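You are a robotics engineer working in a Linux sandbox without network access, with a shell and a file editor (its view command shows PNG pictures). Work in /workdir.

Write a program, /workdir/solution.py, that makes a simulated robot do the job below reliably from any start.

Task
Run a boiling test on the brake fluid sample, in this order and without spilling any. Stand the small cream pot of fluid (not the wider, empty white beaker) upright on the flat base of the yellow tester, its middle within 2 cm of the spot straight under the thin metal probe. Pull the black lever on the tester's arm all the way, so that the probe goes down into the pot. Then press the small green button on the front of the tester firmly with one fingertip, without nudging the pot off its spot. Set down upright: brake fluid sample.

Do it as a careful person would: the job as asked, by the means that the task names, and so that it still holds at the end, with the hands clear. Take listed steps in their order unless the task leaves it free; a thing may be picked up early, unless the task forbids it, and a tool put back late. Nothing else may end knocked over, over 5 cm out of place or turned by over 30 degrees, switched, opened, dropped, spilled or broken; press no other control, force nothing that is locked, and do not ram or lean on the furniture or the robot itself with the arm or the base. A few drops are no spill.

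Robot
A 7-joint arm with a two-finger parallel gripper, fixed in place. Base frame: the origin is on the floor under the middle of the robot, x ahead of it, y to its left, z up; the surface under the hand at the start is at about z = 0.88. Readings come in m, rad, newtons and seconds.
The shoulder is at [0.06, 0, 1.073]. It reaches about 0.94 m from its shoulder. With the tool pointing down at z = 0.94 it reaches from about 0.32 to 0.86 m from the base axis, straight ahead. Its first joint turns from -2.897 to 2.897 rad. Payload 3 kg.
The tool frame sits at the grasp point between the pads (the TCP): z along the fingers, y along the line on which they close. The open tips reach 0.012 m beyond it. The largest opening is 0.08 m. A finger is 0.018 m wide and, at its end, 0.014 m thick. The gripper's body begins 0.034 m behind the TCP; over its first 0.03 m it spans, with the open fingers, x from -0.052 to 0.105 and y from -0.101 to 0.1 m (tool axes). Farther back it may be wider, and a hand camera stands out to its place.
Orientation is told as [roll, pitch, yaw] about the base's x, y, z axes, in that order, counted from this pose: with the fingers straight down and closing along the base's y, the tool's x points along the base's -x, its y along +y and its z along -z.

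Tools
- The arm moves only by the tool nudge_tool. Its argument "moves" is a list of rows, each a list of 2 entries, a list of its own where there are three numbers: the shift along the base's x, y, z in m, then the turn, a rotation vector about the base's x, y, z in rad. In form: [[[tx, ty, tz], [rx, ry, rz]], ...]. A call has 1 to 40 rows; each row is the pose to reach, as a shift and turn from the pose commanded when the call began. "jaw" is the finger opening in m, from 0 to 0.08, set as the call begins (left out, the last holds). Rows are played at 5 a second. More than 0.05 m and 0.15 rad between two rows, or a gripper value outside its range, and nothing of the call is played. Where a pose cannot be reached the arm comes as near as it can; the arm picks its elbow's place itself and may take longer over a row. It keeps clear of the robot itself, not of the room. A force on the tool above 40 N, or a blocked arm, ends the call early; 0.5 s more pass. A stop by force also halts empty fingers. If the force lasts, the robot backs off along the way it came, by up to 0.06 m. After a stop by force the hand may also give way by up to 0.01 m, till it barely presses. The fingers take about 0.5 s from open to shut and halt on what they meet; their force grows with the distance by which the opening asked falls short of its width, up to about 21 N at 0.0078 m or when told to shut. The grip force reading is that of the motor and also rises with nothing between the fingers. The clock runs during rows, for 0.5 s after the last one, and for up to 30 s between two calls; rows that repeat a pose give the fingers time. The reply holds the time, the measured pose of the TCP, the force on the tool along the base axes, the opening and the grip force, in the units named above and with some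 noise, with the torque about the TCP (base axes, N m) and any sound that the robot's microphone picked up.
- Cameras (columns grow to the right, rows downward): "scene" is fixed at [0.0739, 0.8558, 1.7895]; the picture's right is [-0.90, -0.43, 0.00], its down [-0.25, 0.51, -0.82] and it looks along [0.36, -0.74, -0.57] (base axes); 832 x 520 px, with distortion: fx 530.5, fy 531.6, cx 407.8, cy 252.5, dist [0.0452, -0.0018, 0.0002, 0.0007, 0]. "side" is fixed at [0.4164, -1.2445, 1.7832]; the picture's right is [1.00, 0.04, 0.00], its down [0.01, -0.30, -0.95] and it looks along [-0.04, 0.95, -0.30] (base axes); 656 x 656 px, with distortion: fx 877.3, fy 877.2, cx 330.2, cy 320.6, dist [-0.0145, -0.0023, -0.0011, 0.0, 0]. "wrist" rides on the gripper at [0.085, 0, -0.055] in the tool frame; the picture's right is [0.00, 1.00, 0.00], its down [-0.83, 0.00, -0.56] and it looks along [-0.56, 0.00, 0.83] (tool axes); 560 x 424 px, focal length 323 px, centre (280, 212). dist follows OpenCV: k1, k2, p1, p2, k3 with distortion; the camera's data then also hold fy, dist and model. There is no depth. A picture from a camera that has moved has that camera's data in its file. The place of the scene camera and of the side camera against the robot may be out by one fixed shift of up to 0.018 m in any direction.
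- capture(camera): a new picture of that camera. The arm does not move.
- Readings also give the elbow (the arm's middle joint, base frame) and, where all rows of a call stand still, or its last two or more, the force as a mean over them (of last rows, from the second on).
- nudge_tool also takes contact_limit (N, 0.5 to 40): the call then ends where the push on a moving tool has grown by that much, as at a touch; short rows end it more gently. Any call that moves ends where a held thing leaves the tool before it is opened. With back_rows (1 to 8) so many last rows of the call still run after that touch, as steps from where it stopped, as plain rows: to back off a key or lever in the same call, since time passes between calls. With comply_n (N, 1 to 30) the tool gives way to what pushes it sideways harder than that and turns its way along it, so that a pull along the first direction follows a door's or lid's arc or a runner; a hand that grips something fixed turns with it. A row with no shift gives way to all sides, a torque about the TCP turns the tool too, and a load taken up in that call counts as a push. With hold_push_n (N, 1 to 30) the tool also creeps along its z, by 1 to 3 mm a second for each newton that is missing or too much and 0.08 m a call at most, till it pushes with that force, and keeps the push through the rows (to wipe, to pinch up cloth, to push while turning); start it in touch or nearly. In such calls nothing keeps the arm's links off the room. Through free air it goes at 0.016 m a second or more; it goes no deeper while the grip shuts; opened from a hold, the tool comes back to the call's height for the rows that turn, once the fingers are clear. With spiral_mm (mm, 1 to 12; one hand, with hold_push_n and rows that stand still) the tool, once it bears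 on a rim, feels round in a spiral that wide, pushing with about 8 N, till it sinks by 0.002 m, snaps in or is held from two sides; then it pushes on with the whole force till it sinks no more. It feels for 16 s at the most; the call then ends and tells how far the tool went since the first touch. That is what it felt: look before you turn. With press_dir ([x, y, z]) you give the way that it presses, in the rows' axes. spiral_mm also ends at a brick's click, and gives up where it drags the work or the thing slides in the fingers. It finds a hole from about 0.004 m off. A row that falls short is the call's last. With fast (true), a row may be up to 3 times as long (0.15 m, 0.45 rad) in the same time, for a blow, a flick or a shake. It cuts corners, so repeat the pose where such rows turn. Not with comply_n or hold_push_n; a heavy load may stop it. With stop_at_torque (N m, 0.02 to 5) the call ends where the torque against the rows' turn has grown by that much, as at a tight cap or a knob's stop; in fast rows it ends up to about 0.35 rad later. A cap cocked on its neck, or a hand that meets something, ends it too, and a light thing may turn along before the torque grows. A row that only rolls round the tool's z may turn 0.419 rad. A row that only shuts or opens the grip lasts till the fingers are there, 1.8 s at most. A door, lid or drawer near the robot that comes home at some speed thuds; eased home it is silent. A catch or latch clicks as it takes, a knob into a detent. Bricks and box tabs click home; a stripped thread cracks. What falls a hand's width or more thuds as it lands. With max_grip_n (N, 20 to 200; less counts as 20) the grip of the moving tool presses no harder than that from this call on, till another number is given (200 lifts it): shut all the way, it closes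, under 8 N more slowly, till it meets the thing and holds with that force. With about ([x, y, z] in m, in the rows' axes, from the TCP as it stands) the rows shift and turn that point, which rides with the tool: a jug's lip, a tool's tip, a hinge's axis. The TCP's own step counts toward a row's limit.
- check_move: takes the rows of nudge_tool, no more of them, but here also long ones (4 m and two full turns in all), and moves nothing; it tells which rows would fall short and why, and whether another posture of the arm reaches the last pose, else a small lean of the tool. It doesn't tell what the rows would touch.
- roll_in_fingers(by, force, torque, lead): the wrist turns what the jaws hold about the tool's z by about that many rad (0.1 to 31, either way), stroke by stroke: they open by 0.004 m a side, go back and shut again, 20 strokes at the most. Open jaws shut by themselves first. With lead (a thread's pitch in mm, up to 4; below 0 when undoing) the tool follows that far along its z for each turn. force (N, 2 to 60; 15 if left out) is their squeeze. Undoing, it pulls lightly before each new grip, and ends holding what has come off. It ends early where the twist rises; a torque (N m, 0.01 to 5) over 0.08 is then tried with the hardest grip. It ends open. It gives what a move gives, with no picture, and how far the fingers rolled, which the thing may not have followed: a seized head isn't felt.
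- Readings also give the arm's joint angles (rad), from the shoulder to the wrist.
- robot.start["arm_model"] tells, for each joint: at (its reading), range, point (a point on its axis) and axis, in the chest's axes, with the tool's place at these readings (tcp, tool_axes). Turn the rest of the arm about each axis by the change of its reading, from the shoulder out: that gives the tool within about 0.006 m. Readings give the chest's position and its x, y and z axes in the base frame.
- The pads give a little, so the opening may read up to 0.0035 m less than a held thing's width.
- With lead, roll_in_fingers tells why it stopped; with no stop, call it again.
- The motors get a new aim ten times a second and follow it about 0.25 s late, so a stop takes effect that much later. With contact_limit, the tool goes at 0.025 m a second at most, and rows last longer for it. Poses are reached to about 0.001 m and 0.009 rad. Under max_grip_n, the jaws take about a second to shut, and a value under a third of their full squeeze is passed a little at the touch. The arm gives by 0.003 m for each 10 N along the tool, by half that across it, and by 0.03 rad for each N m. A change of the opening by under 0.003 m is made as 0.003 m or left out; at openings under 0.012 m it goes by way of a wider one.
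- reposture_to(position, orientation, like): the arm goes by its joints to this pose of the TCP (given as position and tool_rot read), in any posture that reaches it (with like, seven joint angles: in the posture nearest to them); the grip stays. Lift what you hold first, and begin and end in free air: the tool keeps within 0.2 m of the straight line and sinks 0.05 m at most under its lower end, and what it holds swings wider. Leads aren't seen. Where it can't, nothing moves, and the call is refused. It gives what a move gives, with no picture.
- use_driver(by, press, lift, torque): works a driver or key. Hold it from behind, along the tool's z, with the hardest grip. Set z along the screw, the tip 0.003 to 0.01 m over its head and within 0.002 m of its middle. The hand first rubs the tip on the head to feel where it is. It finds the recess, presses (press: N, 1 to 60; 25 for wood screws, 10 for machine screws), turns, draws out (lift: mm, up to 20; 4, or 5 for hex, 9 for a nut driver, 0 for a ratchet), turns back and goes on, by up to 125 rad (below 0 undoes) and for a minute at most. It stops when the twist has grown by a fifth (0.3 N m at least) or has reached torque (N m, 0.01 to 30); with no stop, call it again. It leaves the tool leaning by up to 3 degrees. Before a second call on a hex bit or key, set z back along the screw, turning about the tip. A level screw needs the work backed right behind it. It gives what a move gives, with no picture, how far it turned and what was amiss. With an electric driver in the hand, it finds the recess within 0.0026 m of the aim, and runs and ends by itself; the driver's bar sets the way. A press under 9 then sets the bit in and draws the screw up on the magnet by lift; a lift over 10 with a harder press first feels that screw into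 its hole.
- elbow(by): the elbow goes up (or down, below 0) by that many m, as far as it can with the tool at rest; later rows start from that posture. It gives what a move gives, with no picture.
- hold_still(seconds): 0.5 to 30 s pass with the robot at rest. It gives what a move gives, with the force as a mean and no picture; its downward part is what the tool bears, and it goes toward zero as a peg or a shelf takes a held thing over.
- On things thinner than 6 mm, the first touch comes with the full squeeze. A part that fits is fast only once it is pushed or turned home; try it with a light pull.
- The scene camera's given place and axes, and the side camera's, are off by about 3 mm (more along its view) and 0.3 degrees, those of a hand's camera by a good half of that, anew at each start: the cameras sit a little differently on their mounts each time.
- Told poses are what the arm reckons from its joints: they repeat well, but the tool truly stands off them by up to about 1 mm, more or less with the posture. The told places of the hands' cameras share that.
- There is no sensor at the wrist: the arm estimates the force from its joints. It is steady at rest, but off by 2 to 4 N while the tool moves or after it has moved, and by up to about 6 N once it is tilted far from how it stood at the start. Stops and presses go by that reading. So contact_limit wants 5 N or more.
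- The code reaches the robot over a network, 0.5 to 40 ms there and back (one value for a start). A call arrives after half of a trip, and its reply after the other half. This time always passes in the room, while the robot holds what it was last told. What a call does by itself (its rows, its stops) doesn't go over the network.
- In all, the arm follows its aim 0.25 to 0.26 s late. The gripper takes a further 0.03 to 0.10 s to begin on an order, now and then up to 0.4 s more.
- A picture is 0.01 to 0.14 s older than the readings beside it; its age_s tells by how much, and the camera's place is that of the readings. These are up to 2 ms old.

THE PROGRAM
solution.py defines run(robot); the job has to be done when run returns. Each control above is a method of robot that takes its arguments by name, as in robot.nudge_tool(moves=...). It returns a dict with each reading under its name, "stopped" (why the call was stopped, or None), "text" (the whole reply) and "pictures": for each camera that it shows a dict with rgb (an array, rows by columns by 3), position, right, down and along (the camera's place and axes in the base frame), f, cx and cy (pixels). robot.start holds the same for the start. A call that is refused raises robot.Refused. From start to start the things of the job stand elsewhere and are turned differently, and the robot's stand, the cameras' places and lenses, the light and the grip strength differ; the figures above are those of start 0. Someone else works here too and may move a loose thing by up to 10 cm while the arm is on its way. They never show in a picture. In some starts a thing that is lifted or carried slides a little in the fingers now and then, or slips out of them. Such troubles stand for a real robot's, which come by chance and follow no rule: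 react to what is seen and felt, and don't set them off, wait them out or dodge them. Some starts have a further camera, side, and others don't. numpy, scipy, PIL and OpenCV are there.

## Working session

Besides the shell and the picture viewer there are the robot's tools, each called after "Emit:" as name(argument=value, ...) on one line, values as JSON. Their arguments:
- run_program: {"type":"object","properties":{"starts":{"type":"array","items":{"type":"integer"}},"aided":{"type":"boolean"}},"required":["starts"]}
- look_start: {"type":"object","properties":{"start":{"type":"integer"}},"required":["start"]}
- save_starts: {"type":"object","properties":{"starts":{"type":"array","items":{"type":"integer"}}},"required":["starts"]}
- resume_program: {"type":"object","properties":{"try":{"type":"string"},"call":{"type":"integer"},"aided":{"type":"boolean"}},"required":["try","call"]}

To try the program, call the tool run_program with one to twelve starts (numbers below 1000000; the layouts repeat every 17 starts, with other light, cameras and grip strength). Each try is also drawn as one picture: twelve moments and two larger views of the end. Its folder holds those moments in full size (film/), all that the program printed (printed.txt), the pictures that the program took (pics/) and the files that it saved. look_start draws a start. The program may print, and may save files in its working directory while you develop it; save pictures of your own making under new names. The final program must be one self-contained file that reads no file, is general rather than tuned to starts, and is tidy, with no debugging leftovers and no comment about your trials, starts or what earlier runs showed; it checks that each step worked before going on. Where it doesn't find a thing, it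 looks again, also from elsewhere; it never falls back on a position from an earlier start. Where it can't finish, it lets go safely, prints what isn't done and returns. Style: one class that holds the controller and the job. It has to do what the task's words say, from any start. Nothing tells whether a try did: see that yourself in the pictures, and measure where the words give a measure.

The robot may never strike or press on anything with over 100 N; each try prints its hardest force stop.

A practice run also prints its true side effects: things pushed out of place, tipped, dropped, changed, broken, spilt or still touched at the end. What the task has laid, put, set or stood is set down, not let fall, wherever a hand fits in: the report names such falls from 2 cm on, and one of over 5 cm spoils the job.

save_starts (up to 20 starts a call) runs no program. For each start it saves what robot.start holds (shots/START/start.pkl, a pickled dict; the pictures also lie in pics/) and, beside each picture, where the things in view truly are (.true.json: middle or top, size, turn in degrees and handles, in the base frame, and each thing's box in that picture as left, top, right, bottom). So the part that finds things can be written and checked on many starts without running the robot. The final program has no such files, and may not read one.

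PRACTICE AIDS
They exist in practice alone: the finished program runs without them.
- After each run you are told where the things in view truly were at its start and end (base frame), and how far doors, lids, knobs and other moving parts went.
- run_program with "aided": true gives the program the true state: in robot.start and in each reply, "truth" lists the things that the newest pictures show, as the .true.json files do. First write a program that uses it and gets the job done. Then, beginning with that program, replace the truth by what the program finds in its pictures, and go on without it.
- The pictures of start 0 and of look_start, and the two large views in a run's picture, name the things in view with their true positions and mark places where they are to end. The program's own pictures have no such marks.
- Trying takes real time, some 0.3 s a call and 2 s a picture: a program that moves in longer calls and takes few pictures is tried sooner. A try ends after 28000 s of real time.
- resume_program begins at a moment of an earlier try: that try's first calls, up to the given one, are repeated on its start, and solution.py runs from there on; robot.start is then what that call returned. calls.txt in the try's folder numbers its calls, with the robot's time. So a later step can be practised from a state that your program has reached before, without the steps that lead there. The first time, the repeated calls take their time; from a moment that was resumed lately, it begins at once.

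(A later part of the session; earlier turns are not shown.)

```bash
cd /workdir && cat dev/main.py
```

```text
"""Boiling test on a brake fluid sample: seat the pot, pull the lever, press the button.

Poses are 4x4 matrices. Unless said otherwise, they and all points are in the tester's frame:
the origin is on the bench straight under the probe, x runs from the tester's front to its
back, y to the left of someone who faces it, z up.
"""
import itertools

import cv2
import numpy as np
from scipy.optimize import least_squares
from scipy.spatial.transform import Rotation

BENCH_Z = 0.88
UP = np.array([0.0, 0.0, 1.0])

# The tester and its surroundings; a box is its lowest and its highest corner.
BASE = np.array([[-0.12, -0.13, 0.0], [0.24, 0.13, 0.09]])
COLUMN = np.array([[0.15, -0.04, 0.09], [0.22, 0.04, 0.38]])
BEAM = np.array([[-0.03, -0.035, 0.32], [0.15, 0.035, 0.38]])
FIXTURES = {
    "bench": np.array([[-0.37, -0.31, -0.06], [0.34, 2.0, 0.0]]),
    "shelf": np.array([[0.10, -0.31, 0.56], [0.34, 2.0, 0.9]]),
    "base": BASE,
    "column": COLUMN,
    "beam": BEAM,
    "probe": np.array([[-0.006, -0.006, 0.217], [0.006, 0.006, 0.417]]),
    "button": np.array([[-0.136, -0.099, 0.041], [-0.12, -0.071, 0.069]]),
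    "panel": np.array([[-0.125, -0.03, 0.025], [-0.12, 0.115, 0.075]]),
}
SEAT = np.array([0.0, 0.0, 0.09])
REGRASP_SPOTS = np.array([[-0.07, -0.06, 0.09], [-0.07, 0.06, 0.09]])
BUTTON = np.array([-0.136, -0.085, 0.055])
LAMP = np.array([-0.124, 0.107, 0.06])
PIVOT = np.array([0.04, -0.052, 0.35])
LEVER_RISE = np.radians(63.4)  # of the lever at rest, above the level
LEVER_TRAVEL = np.radians(75)
LEVER_LENGTH, LEVER_GRIP, LEVER_CLEAR = 0.14, 0.118, 0.19  # distances from the pivot
HANDLE_RADIUS = 0.0125

# The cups: radius of the middle of the rim, and height.
POT_RADIUS, POT_HEIGHT = 0.0245, 0.055
BEAKER_RADIUS, BEAKER_HEIGHT = 0.0335, 0.06
RIM_SEEN = 0.55  # least rim score of a cup
SEAT_TOLERANCE = 0.01

# The hand in the tool frame: palm, its thick middle, the box on its back, the wrist's ear.
HAND_BOXES = np.array([
    [[-0.022, -0.103, -0.108], [0.022, 0.103, -0.034]],
    [[-0.032, -0.05, -0.108], [0.032, 0.05, -0.05]],
    [[-0.052, -0.017, -0.083], [-0.03, 0.017, -0.045]],
    [[-0.035, 0.03, -0.14], [0.035, 0.095, -0.108]],
])
# Spheres (x, y, z, radius): the camera, then the wrist.
HAND_SPHERES = np.array([[0.092, 0, -0.066, 0.018]] + [[0, 0, -z, 0.048] for z in (0.13, 0.16, 0.19, 0.22, 0.25)])
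OPEN, PRESS_JAW = 0.08, 0.036
FINGER_THICKNESS, FINGER_REACH = 0.014, 0.012
PAD_AHEAD = 0.003  # the pads' middle beyond the TCP
GRIP_HEIGHT = 0.042  # of the pads' middle over the pot's foot
LOW_DIP = np.radians(20)  # the camera stays short of the probe, the hand's back above the base

JOINT_MARGIN = 0.1
ATTEMPTS = 3


def pose(position=(0, 0, 0), turn=(0, 0, 0)):
    """The pose with this position and rotation vector."""
    matrix = np.eye(4)
    matrix[:3, :3] = Rotation.from_rotvec(turn).as_matrix()
    matrix[:3, 3] = position
    return matrix


def hand_pose(position, heading, dip, roll=0.0):
    """The tool pointing along a heading and dipped under the level; with no roll its camera is on top."""
    return pose(position, heading * UP) @ pose(turn=(0, np.pi / 2 + dip, 0)) @ pose(turn=(np.pi + roll) * UP)


def apply(matrix, points):
    return np.asarray(points) @ matrix[:3, :3].T + matrix[:3, 3]


def difference(start, end):
    """The shift and the rotation vector that take one pose to another."""
    return end[:3, 3] - start[:3, 3], Rotation.from_matrix(end[:3, :3] @ start[:3, :3].T).as_rotvec()


def subdivide(path, step, turn_step=0.12):
    """Evenly spaced poses along a path, without its first."""
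    poses = []
    for start, end in zip(path, path[1:]):
        shift, turn = difference(start, end)
        count = int(np.ceil(max(np.linalg.norm(shift) / step, np.linalg.norm(turn) / turn_step, 1)))
        for part in np.arange(1, count + 1) / count:
            between = pose(turn=part * turn) @ start
            between[:3, 3] = start[:3, 3] + part * shift
            poses.append(between)
    return poses


def grid(low, high, step):
    """Points that fill a box."""
    axes = [np.linspace(a, b, int(np.ceil((b - a) / step)) + 1) for a, b in zip(low, high)]
    return np.stack(np.meshgrid(*axes), -1).reshape(-1, len(axes))


def box_distance(points, box):
    """Distance of points from a box, below zero inside it."""
    beyond = np.maximum(box[0] - points, points - box[1])
    return np.linalg.norm(np.maximum(beyond, 0), axis=-1) + np.minimum(beyond.max(-1), 0)


def cylinder_distance(points, foot, axis, radius, length):
    along = (points - foot) @ axis
    across = np.linalg.norm(points - foot - along[..., None] * axis, axis=-1)
    return box_distance(np.stack([across, along], -1), np.array([[-radius, 0], [radius, length]]))


def climb(score, start, steps, halvings=4):
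    """Pattern search for the peak of a function that scores many points at once: (score, point)."""
    best = np.array(start, float)
    moves = np.array(list(itertools.product(*[(0, -step, step) if step else (0,) for step in steps])))
    for _ in range(halvings):
        for _ in range(10):
            scores = score(best + moves)
            index = int(np.argmax(scores))
            best = best + moves[index]
            if index == 0:
                break
        moves = moves / 2
    return scores[index], best


def yellowness(rgb):
    """About 0.8 on the tester's paint, 0.4 on cream and 0 on grey."""
    red, green, blue = np.moveaxis(np.asarray(rgb, np.float32), -1, 0)
    return (np.minimum(red, 1.3 * green) - blue) / (np.maximum(red, green) + 15)


class BoilingTest:
    """Controls the arm and does the job. A step that cannot be done raises RuntimeError."""

    def __init__(self, robot):
        self.robot = robot
        self.state = robot.start
        self.frame = np.eye(4)  # the tester's frame in the base frame
        self.aim = self.measured()  # the commanded pose, in the base frame
        self.jaw = OPEN
        self.pot = None  # the middle of its foot, while it stands at a known place
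        self.beaker = None
        self.held_rim = None  # the middle of the pot's rim in the tool frame, while it is held
        self.rim_radius = POT_RADIUS  # as it appeared when the pot was last seen standing
        self.lever = 0.0

        model = robot.start["arm_model"]
        chest = pose(robot.start["chest position"])
        chest[:3, :3] = np.transpose(robot.start["chest axes"])
        tool = pose(model["tcp"])
        tool[:3, :3] = np.transpose(model["tool_axes"])
        self.model_tool = chest @ tool
        self.model_joints = np.array(model["at"])
        self.model_points = apply(chest, model["point"])
        self.model_axes = np.array(model["axis"]) @ chest[:3, :3].T
        self.low, self.high = np.transpose(model["range"])
        filled = [(grid(*box, 0.01), box) for box in HAND_BOXES]
        self.hand_points = np.vstack([points[box_distance(points, box) > -1e-6] for points, box in filled])

    # ---- The job

    def run(self):
        steps = [
            ("find the tester", self.find_tester),
            ("stand the pot under the probe", self.seat_pot),
            ("pull the lever", self.pull_lever),
            ("press the button", self.press_button),
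            ("see the test through", self.await_result),
        ]
        for index, (_, step) in enumerate(steps):
            try:
                step()
            except (RuntimeError, self.robot.Refused) as trouble:
                print(f"Stopped: {trouble}. Not done: {'; '.join(name for name, _ in steps[index:])}.")
                self.let_go()
                return
        print("Done: the pot stands under the lowered probe and the test has run.")

    def find_tester(self):
        """Fix the tester's frame: roughly from the height of the start, then from close by."""
        hints = [spot for spot in map(self.yellow_spot, self.robot.start["pictures"].values()) if spot is not None]
        bearings = [np.arctan2(spot[1], spot[0]) for spot in hints] + [0.0, 0.8, 1.6, -0.8, -1.6]
        for bearing in bearings:
            self.swing_to(bearing)
            if self.recognise_tester(self.look()):
                break
        else:
            raise RuntimeError("the tester is not to be seen")
        pictures = [self.view_from((-0.28, 0.0, 0.24), 18), self.view_from((-0.125, 0.0, 0.2), 40)]
        if not self.fit_tester(pictures):
            raise RuntimeError("the tester's outline is not clear")

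    def seat_pot(self):
        """Carry the pot until it is seen standing under the probe."""
        for _ in range(3 * ATTEMPTS):
            if self.pot is None:
                self.survey()
            if self.pot_seated():
                return
            grasp, hover, place = self.approach(self.carry_plans())
            if self.pick_pot(grasp, hover) and self.carry_pot(hover, place):
                self.set_pot_down(place)
        if not self.pot_seated():
            raise RuntimeError("the pot does not stand under the probe")

    def pot_seated(self):
        return self.pot is not None and np.linalg.norm(self.pot - SEAT) < SEAT_TOLERANCE

    def pick_pot(self, grasp, hover):
        """From above the pot, take hold of it, unless it is no longer where the plan has it."""
        planned, self.pot = self.pot, None
        seen = self.pot_near(self.look(), planned)
        if seen is None or np.linalg.norm(seen - planned) > 0.01:
            return False
        grasp, hover = (pose(seen - planned) @ stage for stage in (grasp, hover))
        if self.move([hover, grasp], step=0.005, contact_limit=6):
            between = self.pot_near(self.look(), seen)
            if between is not None and np.linalg.norm(between - seen) < 0.005:
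                if abs(self.grip(0.0) - 2 * POT_RADIUS) < 0.006:
                    self.held_rim = apply(np.linalg.inv(self.measured()), between + POT_HEIGHT * UP)
                    return True
        self.grip(OPEN)
        self.travel([hover], step=0.015)
        return False

    def carry_pot(self, hover, place):
        """Bring the held pot to just above its place, allowing for any sliding in the fingers."""
        middle = apply(place, (0, 0, PAD_AHEAD)) - GRIP_HEIGHT * UP
        ahead = np.cross(UP, place[:3, 1])
        allowance = np.zeros(3)
        for stage in self.carry_path(hover, place):
            if not self.move([pose(allowance) @ stage], step=0.012, turn_step=0.06) or not self.track_held_pot():
                self.let_go()
                return False
            allowance = middle - (apply(place, self.held_rim) - POT_HEIGHT * UP)
            allowance -= max(allowance @ ahead, 0) * ahead  # the camera has no room nearer to the probe
        self.travel([pose(allowance) @ stage], step=0.005)
        return True

    def set_pot_down(self, place):
        """Lower the pot till the base bears it, let go, draw back and see where it stands."""
        foot = apply(self.measured(), self.held_rim) - POT_HEIGHT * UP
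        self.lower(foot[2] - SEAT[2] + 0.012, step=0.001)
        self.grip(OPEN)
        self.held_rim = None
        back = np.cross(place[:3, 1], UP)
        self.travel([pose(0.05 * back + 0.04 * UP - 0.02 * place[:3, 2]) @ self.commanded()], step=0.012)
        self.pot = self.pot_near(self.look(), np.array([*foot[:2], SEAT[2]]))

    def pull_lever(self):
        """Take the lever by its end and swing it down to its stop."""
        for _ in range(ATTEMPTS):
            hold = self.approach(self.lever_plans())
            self.lever = self.seen_lever_angle(self.look())
            self.travel([self.lever_pose(self.lever, LEVER_CLEAR, hold)])
            if self.move([self.lever_pose(self.lever, LEVER_GRIP, hold)], step=0.005, contact_limit=8):
                if abs(self.grip(0.0) - 2 * HANDLE_RADIUS) < 0.007:
                    self.swing_lever(hold)
                    self.lever = self.hand_lever_angle()
            self.move([self.lever_pose(self.lever, LEVER_GRIP, hold)] * 3, jaw=OPEN)
            self.travel([self.lever_pose(self.lever, LEVER_CLEAR, hold)], step=0.015)
            self.lever = self.seen_lever_angle(self.look())
            if self.lever > LEVER_TRAVEL - np.radians(4):
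                return
        raise RuntimeError("the lever does not go all the way down")

    def swing_lever(self, hold):
        """Follow the lever's arc, the last of it in small steps until the stop is felt."""
        angle = max(self.lever, LEVER_TRAVEL - np.radians(5))
        arc = [self.lever_pose(part, LEVER_GRIP, hold) for part in np.linspace(self.lever, angle, 30)[1:]]
        if not self.move(arc):
            return
        pull = -self.lever_direction(LEVER_TRAVEL - np.pi / 2)
        running = self.push(pull)
        while angle < LEVER_TRAVEL + np.radians(9):
            before = self.hand_lever_angle()
            angle += np.radians(1)
            if not self.move([self.lever_pose(angle, LEVER_GRIP, hold)]):
                return
            stalled = self.hand_lever_angle() - before < np.radians(0.4)
            if self.push(pull) > 33 or (stalled and self.push(pull) > running + 7):
                return

    def press_button(self):
        """Press the button home with one fingertip, harder if it does not click."""
        self.survey()
        if not self.pot_seated():
            raise RuntimeError("the pot has left its spot")
        ready, home = self.approach(self.button_plans(), jaw=PRESS_JAW)
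        for force in (26, 34):
            self.move([home], step=0.001, contact_limit=force)
            clicked = "click" in self.state["text"]
            self.travel([ready], step=0.005)
            if clicked:
                break
        self.travel([pose((-0.02, 0, 0.1)) @ ready], step=0.02)

    def await_result(self):
        """Wait, with the hand clear, for the tester's DONE lamp, and check the pot once more."""
        picture = self.view_from((-0.26, 0.0, 0.2), 20)
        for _ in range(12):
            if self.lamp_lit(picture):
                break
            self.state = self.robot.hold_still(seconds=6)
            picture = self.look()
        else:
            raise RuntimeError("the tester's DONE lamp stays dark")
        self.pot = self.pot_near(picture, SEAT)
        if self.pot is None:
            self.survey()
        if not self.pot_seated():
            raise RuntimeError("the pot has left its spot")

    def let_go(self):
        """Set down what is held on whatever is under it, open the hand and draw it back."""
        if self.jaw > 0:
            return
        if self.held_rim is not None and self.state["gripper_width"] > POT_RADIUS:
            self.lower(self.measured()[2, 3] - GRIP_HEIGHT + 0.005, step=0.002)
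        self.held_rim = None
        self.grip(OPEN)
        self.move([pose(0.02 * UP) @ self.commanded() @ pose(-0.06 * UP)], step=0.005, contact_limit=8)

    # ---- Plans: each is (what the step needs to know, the path that the hand is to take)

    def carry_plans(self):
< truncated lines 336-515 >
...p = self.colours(picture, grid(LAMP - (0, 0.004, 0.004), LAMP + (0, 0.004, 0.004), 0.002))
        paint = self.colours(picture, grid((BASE[0, 0], -0.06, 0.05), (BASE[0, 0], -0.04, 0.07), 0.005))
        return np.percentile(lamp[:, 1], 25) > 0.8 * np.median(paint[:, 1])

    def seen_lever_angle(self, picture):
        """The angle at which the black handle stands out best from what is on either side of it."""
        def contrast(angle):
            line = PIVOT + np.linspace(0.08, 0.13, 12)[:, None] * self.lever_direction(angle)
            across = HANDLE_RADIUS * np.array([-1.35, -1.15, -0.85, -0.6, 0.6, 0.85, 1.15, 1.35])
            red = self.colours(picture, line[:, None] + across[:, None] * self.lever_direction(angle + np.pi / 2))[..., 0]
            return np.nansum(np.log(red + 10) @ [1, 1, -1, -1, -1, -1, 1, 1])

        return max(np.radians(np.arange(-3, 80, 0.5)), key=contrast)

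    def find_rim(self, picture, middles, radii):
        """A level, bright ring near one of these points and radii: (middle, radius), or (None, None)."""
        angles = np.arange(32) * np.pi / 16
        circle = np.column_stack([np.cos(angles), np.sin(angles), np.zeros_like(angles)])
        pixel = np.linalg.norm(apply(self.frame, middles.mean(0)) - picture["position"]) / picture["f"]
        beside, blur = 0.0018 + pixel, max(0.6, 0.0005 / pixel)

        def score(rings, spokes=circle):
            inner, rim, outer = (self.colours(picture, rings[:, None, :3] + (rings[:, None, 3:] + shift) * spokes, blur)
                                 for shift in (-beside, 0, beside))
            ridge = sum(np.tanh((rim - side).max(-1) / 22) for side in (inner, outer)) / 2
            return np.nansum(ridge, 1) / np.maximum(np.isfinite(ridge).sum(1), 0.6 * len(spokes))

        rings = np.vstack([np.insert(middles, 3, radius, axis=1) for radius in radii])
        likely = rings[np.argsort(score(rings, circle[::2]))[-10:]]
        peaks = [climb(score, ring, (0.001, 0.001, 0, 0.0005), halvings=3) for ring in likely]
        for best, ring in sorted(peaks, key=lambda peak: -peak[0]):
            if best > RIM_SEEN and 0.92 * min(radii) < ring[3] < 1.08 * max(radii):
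                return ring[:3], ring[3]
        return None, None

    def pot_near(self, picture, foot):
        """The foot of the pot if it stands within a few centimetres of this point, else None."""
        around = grid((-0.025, -0.025, POT_HEIGHT), (0.025, 0.025, POT_HEIGHT), 0.001)
        rim, radius = self.find_rim(picture, foot + around, POT_RADIUS * np.array([0.97, 1.03]))
        if rim is None:
            return None
        self.rim_radius = radius
        return rim - POT_HEIGHT * UP

    def track_held_pot(self):
        """See where the pot sits in the fingers; tells whether they still hold it."""
        if self.state["gripper_width"] < POT_RADIUS:
            return False
        picture, tool = self.look(), self.measured()
        around = apply(tool, self.held_rim) + grid((-0.015, -0.015, 0), (0.015, 0.015, 0), 0.001)
        rim, radius = self.find_rim(picture, around, self.rim_radius * np.linspace(0.82, 1.06, 7))
        if rim is not None:
            eye = apply(np.linalg.inv(self.frame), picture["position"])
            self.held_rim = apply(np.linalg.inv(tool), eye + (rim - eye) * self.rim_radius / radius)
        return True

    def survey(self):
        """Find the pot, on the bench or on the tester, and the beaker, from as many sides as it takes."""
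        bench = grid((-0.36, -0.3, 0), (0.1, 0.55, 0), 0.0025)
        bench = bench[box_distance(bench, BASE) > 0.015]
        anywhere = np.vstack([bench, grid((-0.12, -0.13, SEAT[2]), (0.14, 0.13, SEAT[2]), 0.002)])
        self.pot = self.beaker = None
        for position in ((-0.3, 0.0, 0.42), (-0.26, 0.15, 0.33), (-0.26, -0.12, 0.33), (-0.22, 0.0, 0.25)):
            try:
                picture = self.view_from(position, 42)
            except RuntimeError:
                continue
            if self.pot is None:
                rim, _ = self.find_rim(picture, anywhere + POT_HEIGHT * UP, [POT_RADIUS])
                self.pot = None if rim is None else rim - POT_HEIGHT * UP
            if self.beaker is None:
                rim, _ = self.find_rim(picture, bench + BEAKER_HEIGHT * UP, [BEAKER_RADIUS])
                self.beaker = None if rim is None else rim - BEAKER_HEIGHT * UP
            if self.pot is not None and self.beaker is not None:
                return
        if self.pot is None:
            raise RuntimeError("no upright pot is to be seen")

    # ---- Room and reach

    def distance(self, points, skip=()):
        """How far each point is from the nearest thing that is not named in `skip`."""
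        cylinders = {
            "pot": (self.pot, UP, POT_RADIUS + 0.002, POT_HEIGHT),
            "beaker": (self.beaker, UP, BEAKER_RADIUS + 0.005, BEAKER_HEIGHT),
            "lever": (PIVOT, self.lever_direction(self.lever), HANDLE_RADIUS, LEVER_LENGTH),
        }
        distances = [box_distance(points, box) for name, box in FIXTURES.items() if name not in skip]
        distances += [cylinder_distance(points, *shape) for name, shape in cylinders.items()
                      if name not in skip and shape[0] is not None]
        return np.min(distances, axis=0)

    def hand_room(self, path, jaw, skip=()):
        """The hand's least distance from the things round it along a path."""
        finger = np.vstack([grid((-0.009, 0, -0.008), (0.009, FINGER_THICKNESS, FINGER_REACH), 0.007),
                            grid((-0.011, 0.004, -0.034), (0.011, 0.027, -0.015), 0.01)]) + (0, jaw / 2, 0)
        surface = np.vstack([self.hand_points, finger, finger * (1, -1, 1)])
        spheres = np.vstack([np.pad(surface, ((0, 0), (0, 1))), HAND_SPHERES])
        points = np.array([apply(stage, spheres[:, :3]) for stage in subdivide(path, 0.015)])
        return np.min(self.distance(points, skip) - spheres[:, 3])

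    def arm_room(self, joints):
        """The least distance of the elbow, the forearm and its shell from the things round them."""
        _, points, axes = self.forward(joints)
        forearm = np.linspace(points[3], points[5], 6)
        shell = points[5] + 0.075 * axes[5] - np.outer([0, 0.07, 0.14], axes[4])
        radii = [0.1, 0.11, 0.1, 0.08, 0.06, 0.055, 0.055, 0.05, 0.05]
        return np.min(self.distance(apply(np.linalg.inv(self.frame), np.vstack([forearm, shell]))) - radii)

    def forward(self, joints):
        """The tool's pose and each joint's point and axis at these angles, in the base frame."""
        moved, points, axes = np.eye(4), [], []
        turns = Rotation.from_rotvec(self.model_axes * (joints - self.model_joints)[:, None]).as_matrix()
        for point, axis, turn in zip(self.model_points, self.model_axes, turns):
            points.append(apply(moved, point))
            axes.append(moved[:3, :3] @ axis)
            moved[:3, :3] = moved[:3, :3] @ turn
            moved[:3, 3] = points[-1] - moved[:3, :3] @ point
        return moved @ self.model_tool, np.array(points), np.array(axes)

    def solve(self, target, joints, rounds=8):
        """Joint angles near these that reach a pose, or None."""
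        for _ in range(rounds):
            tool, points, axes = self.forward(joints)
            error = np.concatenate(difference(tool, self.frame @ target))
            if np.abs(error).max() < 5e-4:
                return joints
            jacobian = np.hstack([np.cross(axes, tool[:3, 3] - points), axes]).T
            change = jacobian.T @ np.linalg.solve(jacobian @ jacobian.T + 1e-4 * np.eye(6), error)
            joints = np.clip(joints + change * min(1, 0.4 / np.abs(change).max()), self.low, self.high)
        return None

    def margin(self, joints):
        return min(np.min(joints - self.low), np.min(self.high - joints))

    def ease(self, joints, path):
        """The joints' least distance from their ends as the arm follows a path; 0 where it cannot."""
        least = np.inf
        for target in subdivide(path, 0.04):
            reached = self.solve(target, joints)
            if reached is None or np.abs(reached - joints).max() > 0.6 or self.arm_room(reached) < 0.005:
                return 0.0
            if self.margin(reached) <= self.margin(joints):
                least = min(least, self.margin(reached))
            joints = reached
        return least

    def postures(self, target):
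        """Postures with the elbow up that reach a pose."""
        x, y, _ = apply(self.frame, target[:3, 3])
        seeds = itertools.product((0, 0.5, -0.5), ((-1.2, -1.5), (1.2, 1.2), (0, -np.pi)))
        found = [self.solve(target, np.array([np.arctan2(y, x) + swivel, -0.2, -swivel, 2.0, twist, 1.0, roll]), 60)
                 for swivel, (twist, roll) in seeds]
        return [joints for joints in found if joints is not None and self.margin(joints) > JOINT_MARGIN]

    @staticmethod
    def withdrawn(stage, front, height):
        """This pose, brought out to at least so far in front of the probe and so high."""
        stage = stage.copy()
        stage[0, 3], stage[2, 3] = min(stage[0, 3], -front), max(stage[2, 3], height)
        return stage

    def free_way(self, start, end, jaw):
        """A path between two poses with room for the hand, or None."""
        ends = [self.withdrawn(stage, -np.inf, 0.16) for stage in (start, end)]
        snug = [min(self.hand_room([stage, stage], jaw), 0.03) - 0.002 for stage in (start, *ends, end)]
        if self.hand_room([ends[1], end], jaw) < min(snug[3], 0.005):
            return None
        for front, height in ((None, None), (0.2, 0.2), (0.28, 0.3)):
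            detour = [] if front is None else [self.withdrawn(stage, front, height) for stage in ends]
            way = [ends[0], *detour, ends[1]]
            if self.hand_room(way, jaw) > max(min(snug[1:3]), 0.002):
                return [start, *way, end]
        return None

    def approach(self, plans, jaw=OPEN):
        """Go to the beginning of the first plan that the arm can follow, in another posture if need be."""
        joints, start = np.array(self.state["joint angles"]), self.commanded()
        for details, path in plans:
            way = self.free_way(start, path[0], max(jaw, self.jaw))
            if way and self.ease(joints, way + path[1:]) > JOINT_MARGIN and self.in_reach(way[1:] + path[1:]):
                self.travel(way[1:], jaw=jaw)
                return details
        for details, path in plans:
            gate = self.withdrawn(path[0], 0.3, 0.4)
            way = self.free_way(gate, path[0], max(jaw, self.jaw))
            rated = [(self.ease(posture, way + path[1:]), posture) for posture in self.postures(gate)] if way else []
            for ease, posture in sorted(rated, key=lambda item: -min(item[0], 0.5)):
                if ease > JOINT_MARGIN and self.reposture(gate, posture) and self.in_reach(way[1:] + path[1:]):
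                    self.travel(way[1:], jaw=jaw)
                    return details
        raise RuntimeError("the arm finds no clear way")

    # ---- Moving

    def measured(self):
        tool = pose(self.state["position"], Rotation.from_euler("xyz", self.state["tool_rot"]).as_rotvec())
        return np.linalg.inv(self.frame) @ tool @ pose(turn=(0, np.pi, 0))

    def commanded(self):
        return np.linalg.inv(self.frame) @ self.aim

    def push(self, direction):
        """How hard the hand pushes in a direction."""
        return -np.dot(self.state["contact_force"], self.frame[:3, :3] @ direction)

    def rows(self, poses):
        """Poses as shifts and turns from the commanded one, the turns running on past half a turn."""
        rows, last = [], np.zeros(3)
        for stage in poses:
            shift, turn = difference(self.aim, self.frame @ stage)
            other_way = turn * (1 - 2 * np.pi / max(np.linalg.norm(turn), 1e-9))
            last = min(turn, other_way, key=lambda choice: np.linalg.norm(choice - last))
            rows.append([shift.tolist(), last.tolist()])
        return rows

    def in_reach(self, path):
        return "fall short" not in self.robot.check_move(moves=self.rows(path))["text"]

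    def move(self, path, step=0.03, turn_step=0.12, jaw=None, **options):
        """Move through these poses; tells whether the hand got to the last without being stopped."""
        if jaw is not None:
            options["jaw"] = self.jaw = jaw
        poses = subdivide([self.commanded(), *path], step, turn_step)
        for first in range(0, len(poses), 40):
            part = poses[first:first + 40]
            self.state = self.robot.nudge_tool(moves=self.rows(part), **options)
            if self.state["stopped"] or "commanded pose" in self.state["text"]:
                self.aim = self.frame @ self.measured()
                return False
            self.aim = self.frame @ part[-1]
        return True

    def travel(self, path, **options):
        """Move through what should be free air."""
        if not self.move(path, **options):
            raise RuntimeError(f"the arm was held up on its way ({self.state['stopped']})")

    def lower(self, depth, step):
        """Go down until a touch, at most by this depth."""
        self.move([pose(-depth * UP) @ self.commanded()], step=step, contact_limit=5)

    def grip(self, opening):
        """Open or shut the fingers with the hand at rest; gives the width that they come to."""
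        self.move([self.commanded()] * 4, jaw=opening)
        return self.state["gripper_width"]

    def swing_to(self, bearing):
        """Swing round the robot's axis at the height of the start, to look out along a bearing (base frame)."""
        x, y, height = self.state["position"]
        radius, now = np.hypot(x, y), np.arctan2(y, x)
        self.move([hand_pose((radius * np.cos(angle), radius * np.sin(angle), height), angle, np.radians(78), np.pi)
                   for angle in np.linspace(now, bearing, 2 + int(abs(bearing - now) / 0.3))])

    def reposture(self, target, posture):
        """From free air, go by the joints to a pose in a given posture; tells whether that was done."""
        start = self.commanded()
        way = self.free_way(start, self.withdrawn(start, 0.3, 0.4), self.jaw)
        if way is None:
            return False
        self.move(way[1:])
        if self.hand_room([self.commanded()] * 2, self.jaw) < 0.08:
            return False
        goal = self.frame @ target
        angles = Rotation.from_matrix((goal @ pose(turn=(0, np.pi, 0)))[:3, :3]).as_euler("xyz")
        try:
            self.state = self.robot.reposture_to(position=goal[:3, 3].tolist(), orientation=angles.tolist(),
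                                                 like=posture.tolist())
        except self.robot.Refused:
            return False
        self.aim = self.frame @ self.measured() if self.state["stopped"] else goal
        return not self.state["stopped"]


def run(robot):
    BoilingTest(robot).run()
```

```bash
cd /workdir && cat dev/harness.py dev/ed.py dev/replay.py; ls runs | tail -20; grep -v capture runs/009_start14/log.txt | sed -E 's/ q \[[^]]*\]//; s/nudge //' | cut -c1-190 | head -90
```

```text
# ---------------- development harness (logging only)
import time as _time, json as _json
class _Spy:
    def __init__(s, robot):
        s._r=robot; s.start=robot.start; s.Refused=robot.Refused; s.job=None; s.T=None; s.tr={}
        s.log=open('log.txt','w'); s.npic=0; s.meta=[]
        s._truth(robot.start)
    def w(s,*a): print(*a,file=s.log,flush=True)
    def _truth(s,r):
        s.now={t['name']:t for t in r.get('truth') or []}; s.tr.update(s.now)
        if s.T is None and 'brake fluid tester seat' in s.tr:
            t=s.tr['brake fluid tester seat']; s.T=pose((*t['top'][:2],0.88),np.radians(t['yaw']+90)*UP)
    def __getattr__(s,name):
        f=getattr(s._r,name)
        def call(**kw):
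            import sys
            fr=sys._getframe(1); chain=[]
            while fr and fr.f_code.co_name!='run':
                if fr.f_code.co_name not in('move','wrapped'): chain.append(fr.f_code.co_name)
                fr=fr.f_back
            try: r=f(**kw)
            except s.Refused as e:
                s.w('REFUSED',name,e); raise
            s._truth(r); who='<'.join(chain[:3]); rd=lambda v,n=4: np.round(v,n).tolist()
            if name=='check_move':
                if 'every row' not in r['text']: s.w('  check',r['text'][:200])
            elif name=='capture': s.npic+=1; s.w('  capture',s.npic,who); s.meta.append(dict(who=who,frame=s.job.frame.tolist(),truth=s.now)); _json.dump(s.meta,open('meta.json','w'))
            else:
                Ti=np.linalg.inv(s.T if s.T is not None else s.job.frame)
                extra=[l for l in r['text'].split('chest axes')[-1].split('\n')[1:]]
                p=s.now.get('brake fluid sample pot'); l=s.now.get('brake fluid tester probe lever')
                s.w(r['clock'],name[:5],who,len(kw.get('moves',[])),{k:v for k,v in kw.items() if k in('jaw','contact_limit')},'p',rd(apply(Ti,r['position'])),'F',r['contact_force'],'w',r['gripper_width'],'q',rd(r['joint angles'],2),
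                    *(['pot',rd(apply(Ti,p['centre']),3),p['tilt']] if p else []),*(['lev',l['now']] if l and l['now'] else []),*extra)
            return r
        return call
def run(robot):
    spy=_Spy(robot); job=BoilingTest(spy); spy.job=job
    np.set_printoptions(precision=4,suppress=True,linewidth=200)
    g=globals(); oc=g['climb']; peaks=[]
    def cl(*a,**k):
        r=oc(*a,**k); peaks.append(r[0]); return r
    g['climb']=cl; counts={}
    def wrap(n):
        f=getattr(job,n)
        def wrapped(*a,**k):
            peaks.clear(); counts[n]=counts.get(n,0)+1; r=f(*a,**k)
            if n=='fit_tester':
                e=np.linalg.inv(spy.T)@job.frame if spy.T is not None else job.frame
                spy.w('  fit',r,e[:2,3],round(np.degrees(np.arctan2(e[1,0],e[0,0])),2))
            elif n=='seen_lever_angle': spy.w('  lever seen',None if r is None else np.degrees(r),'hand',np.degrees(job.lever))
            elif n=='find_rim': spy.w('  rim',r[0],r[1] and round(r[1],4),round(float(max(peaks)),2) if peaks else None)
            else: spy.w('  ',n,r)
            return r
        setattr(job,n,wrapped)
    for n in ('fit_tester','find_rim','seen_lever_angle','lamp_lit','pick_pot','carry_pot','survey','reposture'): wrap(n)
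    job.run()
    print({k:v for k,v in counts.items() if k in('pick_pot','carry_pot','survey','reposture')})
import re
class Ed:
    def __init__(s,p='/workdir/dev/main.py'): s.p=p; s.s=open(p).read()
    def rep(s,a,b):
        assert s.s.count(a)==1,(s.s.count(a),a); s.s=s.s.replace(a,b)
    def meth(s,name,new):
        m=re.search(r'(    @staticmethod\n)?    def '+name+r'\(.*?\n(?=\n    (def |@|# ----)|\n\ndef )',s.s,re.S); assert m,name
        s.s=s.s[:m.start()]+(new.strip('\n')+'\n' if new else '')+s.s[m.end()+(0 if new else 1):]
    def save(s):
        open(s.p,'w').write(s.s); open('/workdir/solution.py','w').write(s.s+open('/workdir/dev/harness.py').read()); compile(s.s,'m','exec')
import sys,glob,json; sys.path.insert(0,'/workdir/dev')
from common import load,loadpic,tester_true,truth
from main import *
from PIL import Image
np.set_printoptions(precision=4,suppress=True,linewidth=170)
class Stub:
    Refused=KeyError
    def __init__(s,i): s.start=load(i)
def openrun(d):
    i=int(d.rstrip('/').split('start')[-1])%17
    job=BoilingTest(Stub(i)); o,y=tester_true(i); T=pose((*o[:2],0.88),y*UP)
    fs=sorted(glob.glob(d+'/pics/*wrist.png'),key=lambda f:int(f.split('/')[-1].split('_')[0]))[1:]
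    meta=json.load(open(d+'/meta.json'))
    for m,f in zip(meta,fs): m['file']=f; m['frame']=np.array(m['frame'])
    return job,T,[m for m in meta if 'file' in m]
def dots(job,pic,pts,col=(0,255,255),im=None):
    im=pic['rgb'].copy() if im is None else im
    for x,y in job.project(pic,apply(job.frame,pts)):
        if abs(x)<1e4 and abs(y)<1e4: cv2.circle(im,(int(round(x)),int(round(y))),1,col,-1)
    return im
def sheet(ims,cols=3,out='/tmp/m.png',scale=1):
    ims=[cv2.resize(i,None,fx=scale,fy=scale,interpolation=cv2.INTER_AREA) for i in ims]
    ims=ims+[ims[0]*0]*(-len(ims)%cols)
    Image.fromarray(np.vstack([np.hstack(ims[k:k+cols]) for k in range(0,len(ims),cols)])).save(out)
002_start8
003_start14
004_start0
005_start0
008_start1
009_start12
009_start14
009_start2
009_start3
009_start7
009_start9
1.0 swing_to<find_tester 22 {} p [-0.5148, -0.2145, 0.6006] F [-0.7, 0.6, 0.3] w 0.0799 pot [-0.151, 0.066, 0.028] 0 stops so far: 1 stopped in row 2: the arm was blocked (arm near the robot
  fit True [-0.0012 -0.0023] -0.15
7.5 travel<approach<view_from 28 {'jaw': 0.08} p [-0.2821, -0.0014, 0.2392] F [-0.4, -0.7, -0.8] w 0.0799 pot [-0.151, 0.066, 0.028] 0 stops so far: 1
9.8 travel<approach<view_from 8 {'jaw': 0.08} p [-0.1264, -0.0027, 0.1997] F [-1.4, -0.7, 0.4] w 0.0799 pot [-0.151, 0.066, 0.028] 0 stops so far: 1
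  fit True [-0.0012 -0.0006] -0.19
12.9 travel<approach<view_from 12 {'jaw': 0.08} p [-0.3015, 0.0005, 0.4196] F [-0.7, -0.5, 0.8] w 0.0799 pot [-0.151, 0.066, 0.028] 0 stops so far: 1
  rim [-0.1523  0.0659  0.055 ] 0.0249 0.98
  rim [-0.2115  0.1846  0.06  ] 0.0334 0.95
   survey None
19.9 travel<approach<seat_pot 13 {'jaw': 0.08} p [-0.1736, 0.0664, 0.1243] F [-0.7, 0.1, 1.0] w 0.0799 pot [-0.151, 0.066, 0.028] 0 stops so far: 1
  rim [-0.1515  0.0669  0.055 ] 0.025 0.97
24.5 pick_pot<seat_pot 18 {'contact_limit': 6} p [-0.1528, 0.0663, 0.0446] F [-1.5, 0.3, 1.1] w 0.0799 pot [-0.151, 0.066, 0.028] 0 stops so far: 1
  rim None None 0.07
26.4 grip<pick_pot<seat_pot 4 {'jaw': 0.08} p [-0.1529, 0.0663, 0.0448] F [-1.5, 0.3, 1.0] w 0.0799 pot [-0.151, 0.066, 0.028] 0 stops so far: 1
28.1 travel<pick_pot<seat_pot 6 {} p [-0.1734, 0.067, 0.1243] F [-1.7, 0.3, -0.3] w 0.0799 pot [-0.151, 0.066, 0.028] 0 stops so far: 1
   pick_pot False
31.4 travel<approach<view_from 13 {'jaw': 0.08} p [-0.3017, -0.0002, 0.4201] F [-0.2, -0.1, -1.6] w 0.0799 pot [-0.151, 0.066, 0.028] 0 stops so far: 1
  rim [-0.152   0.0657  0.055 ] 0.0249 0.99
  rim [-0.2118  0.1843  0.06  ] 0.0334 0.95
   survey None
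38.4 travel<approach<seat_pot 13 {'jaw': 0.08} p [-0.1738, 0.0655, 0.1254] F [-0.2, 0.3, -0.1] w 0.0799 pot [-0.151, 0.066, 0.028] 0 stops so far: 1
  rim [-0.1513  0.0667  0.055 ] 0.025 0.96
43.0 pick_pot<seat_pot 18 {'contact_limit': 6} p [-0.1529, 0.0667, 0.0446] F [-0.6, 1.0, 0.1] w 0.0799 pot [-0.151, 0.066, 0.028] 0 stops so far: 1
  rim None None 0.08
45.1 grip<pick_pot<seat_pot 4 {'jaw': 0.08} p [-0.1529, 0.0668, 0.0449] F [-0.7, 0.9, -0.1] w 0.0799 pot [-0.151, 0.066, 0.028] 0 stops so far: 1
46.9 travel<pick_pot<seat_pot 6 {} p [-0.1729, 0.0663, 0.124] F [-1.1, 1.0, -1.2] w 0.0799 pot [-0.151, 0.066, 0.028] 0 stops so far: 1
   pick_pot False
50.1 travel<approach<view_from 13 {'jaw': 0.08} p [-0.3012, 0.0003, 0.42] F [-1.6, -0.2, 0.5] w 0.0799 pot [-0.151, 0.066, 0.028] 0 stops so far: 1
  rim [-0.1523  0.0659  0.055 ] 0.0249 0.98
  rim [-0.2115  0.1846  0.06  ] 0.0334 0.94
   survey None
57.1 travel<approach<seat_pot 13 {'jaw': 0.08} p [-0.1736, 0.0665, 0.1253] F [-1.5, -0.4, 1.9] w 0.0799 pot [-0.151, 0.066, 0.028] 0 stops so far: 1
  rim [-0.1513  0.0667  0.055 ] 0.025 0.97
61.7 pick_pot<seat_pot 18 {'contact_limit': 6} p [-0.1526, 0.066, 0.0444] F [-0.9, 1.0, 1.5] w 0.0799 pot [-0.151, 0.066, 0.028] 0 stops so far: 1
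  rim None None 0.07
63.7 grip<pick_pot<seat_pot 4 {'jaw': 0.08} p [-0.1526, 0.0661, 0.0448] F [-0.9, 1.0, 1.5] w 0.0799 pot [-0.151, 0.066, 0.028] 0 stops so far: 1
65.4 travel<pick_pot<seat_pot 6 {} p [-0.1731, 0.0667, 0.1243] F [1.2, -0.1, -1.3] w 0.0799 pot [-0.151, 0.066, 0.028] 0 stops so far: 1
   pick_pot False
68.7 travel<approach<view_from 13 {'jaw': 0.08} p [-0.3014, 0.0002, 0.4204] F [-2.1, -1.0, -1.5] w 0.0799 pot [-0.151, 0.066, 0.028] 0 stops so far: 1
  rim [-0.1518  0.0652  0.055 ] 0.0246 0.98
  rim [-0.2118  0.1841  0.06  ] 0.0331 0.94
   survey None
75.6 travel<approach<seat_pot 13 {'jaw': 0.08} p [-0.1732, 0.0651, 0.1248] F [0.6, 0.1, 0.4] w 0.0799 pot [-0.151, 0.066, 0.028] 0 stops so far: 1
  rim [-0.1505  0.0664  0.055 ] 0.0254 0.98
80.3 pick_pot<seat_pot 18 {'contact_limit': 6} p [-0.1524, 0.0664, 0.045] F [-1.7, 0.0, -0.2] w 0.0799 pot [-0.151, 0.066, 0.028] 0 stops so far: 1
  rim None None 0.08
82.4 grip<pick_pot<seat_pot 4 {'jaw': 0.08} p [-0.1525, 0.0664, 0.0451] F [-1.7, 0.0, -0.3] w 0.0799 pot [-0.151, 0.066, 0.028] 0 stops so far: 1
84.2 travel<pick_pot<seat_pot 6 {} p [-0.1719, 0.0664, 0.1249] F [0.3, 0.5, -1.1] w 0.0799 pot [-0.151, 0.066, 0.028] 0 stops so far: 1
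   pick_pot False
87.4 travel<approach<view_from 13 {'jaw': 0.08} p [-0.3011, 0.0005, 0.4204] F [-0.4, -0.2, -0.7] w 0.0799 pot [-0.151, 0.066, 0.028] 0 stops so far: 1
  rim [-0.1525  0.0654  0.055 ] 0.025 0.98
  rim [-0.212   0.1841  0.06  ] 0.0331 0.95
   survey None
93.7 travel<approach<seat_pot 13 {'jaw': 0.08} p [-0.1737, 0.0659, 0.1248] F [-1.0, 1.0, 0.6] w 0.0799 pot [-0.151, 0.066, 0.028] 0 stops so far: 1
  rim [-0.1503  0.0664  0.055 ] 0.0253 0.98
98.3 pick_pot<seat_pot 18 {'contact_limit': 6} p [-0.1516, 0.0659, 0.0448] F [-0.1, 1.0, 0.8] w 0.0799 pot [-0.151, 0.066, 0.028] 0 stops so far: 1
  rim None None 0.06
100.2 grip<pick_pot<seat_pot 4 {'jaw': 0.08} p [-0.1518, 0.066, 0.0449] F [0.0, 1.0, 0.7] w 0.0799 pot [-0.151, 0.066, 0.028] 0 stops so far: 1
101.9 travel<pick_pot<seat_pot 6 {} p [-0.1723, 0.0662, 0.1247] F [-0.8, 1.1, -0.2] w 0.0799 pot [-0.151, 0.066, 0.028] 0 stops so far: 1
   pick_pot False
105.1 travel<approach<view_from 13 {'jaw': 0.08} p [-0.3015, 0.0004, 0.42] F [-1.7, -0.4, -0.8] w 0.0799 pot [-0.151, 0.066, 0.028] 0 stops so far: 1
  rim [-0.1523  0.0659  0.055 ] 0.0248 0.98
  rim [-0.2118  0.1843  0.06  ] 0.0331 0.94
   survey None
112.3 travel<approach<seat_pot 13 {'jaw': 0.08} p [-0.1741, 0.0663, 0.1251] F [-1.4, -1.0, 1.2] w 0.0799 pot [-0.151, 0.066, 0.028] 0 stops so far: 1
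  rim [-0.1503  0.0662  0.055 ] 0.0254 0.98
117.0 pick_pot<seat_pot 18 {'contact_limit': 6} p [-0.1518, 0.0662, 0.0448] F [-1.2, 1.2, -0.4] w 0.0799 pot [-0.151, 0.066, 0.028] 0 stops so far: 1
  rim None None 0.08
119.0 grip<pick_pot<seat_pot 4 {'jaw': 0.08} p [-0.1519, 0.0662, 0.0449] F [-1.2, 1.0, -0.5] w 0.0799 pot [-0.151, 0.066, 0.028] 0 stops so far: 1
120.7 travel<pick_pot<seat_pot 6 {} p [-0.1721, 0.0665, 0.1241] F [0.0, 0.2, -0.4] w 0.0799 pot [-0.151, 0.066, 0.028] 0 stops so far: 1
   pick_pot False
123.9 travel<approach<view_from 13 {'jaw': 0.08} p [-0.3011, 0.0002, 0.4204] F [-1.0, 0.0, 0.4] w 0.0799 pot [-0.151, 0.066, 0.028] 0 stops so far: 1
  rim [-0.152   0.0654  0.055 ] 0.0248 0.97
  rim [-0.2115  0.1841  0.06  ] 0.0331 0.95
   survey None
130.4 travel<approach<seat_pot 13 {'jaw': 0.08} p [-0.1735, 0.0659, 0.1242] F [0.5, 0.8, -0.1] w 0.0799 pot [-0.151, 0.066, 0.028] 0 stops so far: 1
  rim [-0.151   0.0667  0.055 ] 0.0248 0.97
135.0 pick_pot<seat_pot 18 {'contact_limit': 6} p [-0.1528, 0.0667, 0.0444] F [0.9, 0.7, -0.7] w 0.0799 pot [-0.151, 0.066, 0.028] 0 stops so far: 1
  rim None None 0.07
137.1 grip<pick_pot<seat_pot 4 {'jaw': 0.08} p [-0.1528, 0.0667, 0.0446] F [0.9, 0.6, -0.6] w 0.0799 pot [-0.151, 0.066, 0.028] 0 stops so far: 1
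138.8 travel<pick_pot<seat_pot 6 {} p [-0.1731, 0.067, 0.1246] F [0.1, 0.0, -0.1] w 0.0799 pot [-0.151, 0.066, 0.028] 0 stops so far: 1
   pick_pot False
142.0 travel<approach<view_from 13 {'jaw': 0.08} p [-0.3013, 0.0, 0.4201] F [-0.8, -0.5, -0.1] w 0.0799 pot [-0.151, 0.066, 0.028] 0 stops so far: 1
  rim [-0.1525  0.0657  0.055 ] 0.025 0.96
  rim [-0.2118  0.1843  0.06  ] 0.0334 0.95
   survey None
149.1 travel<approach<seat_pot 13 {'jaw': 0.08} p [-0.1738, 0.0656, 0.1253] F [0.6, -1.0, -0.6] w 0.0799 pot [-0.151, 0.066, 0.028] 0 stops so far: 1
  rim [-0.1505  0.0667  0.055 ] 0.0254 0.98
153.8 pick_pot<seat_pot 18 {'contact_limit': 6} p [-0.1517, 0.0664, 0.0446] F [-1.5, 0.0, -1.0] w 0.0799 pot [-0.151, 0.066, 0.028] 0 stops so far: 1
  rim None None 0.07
```

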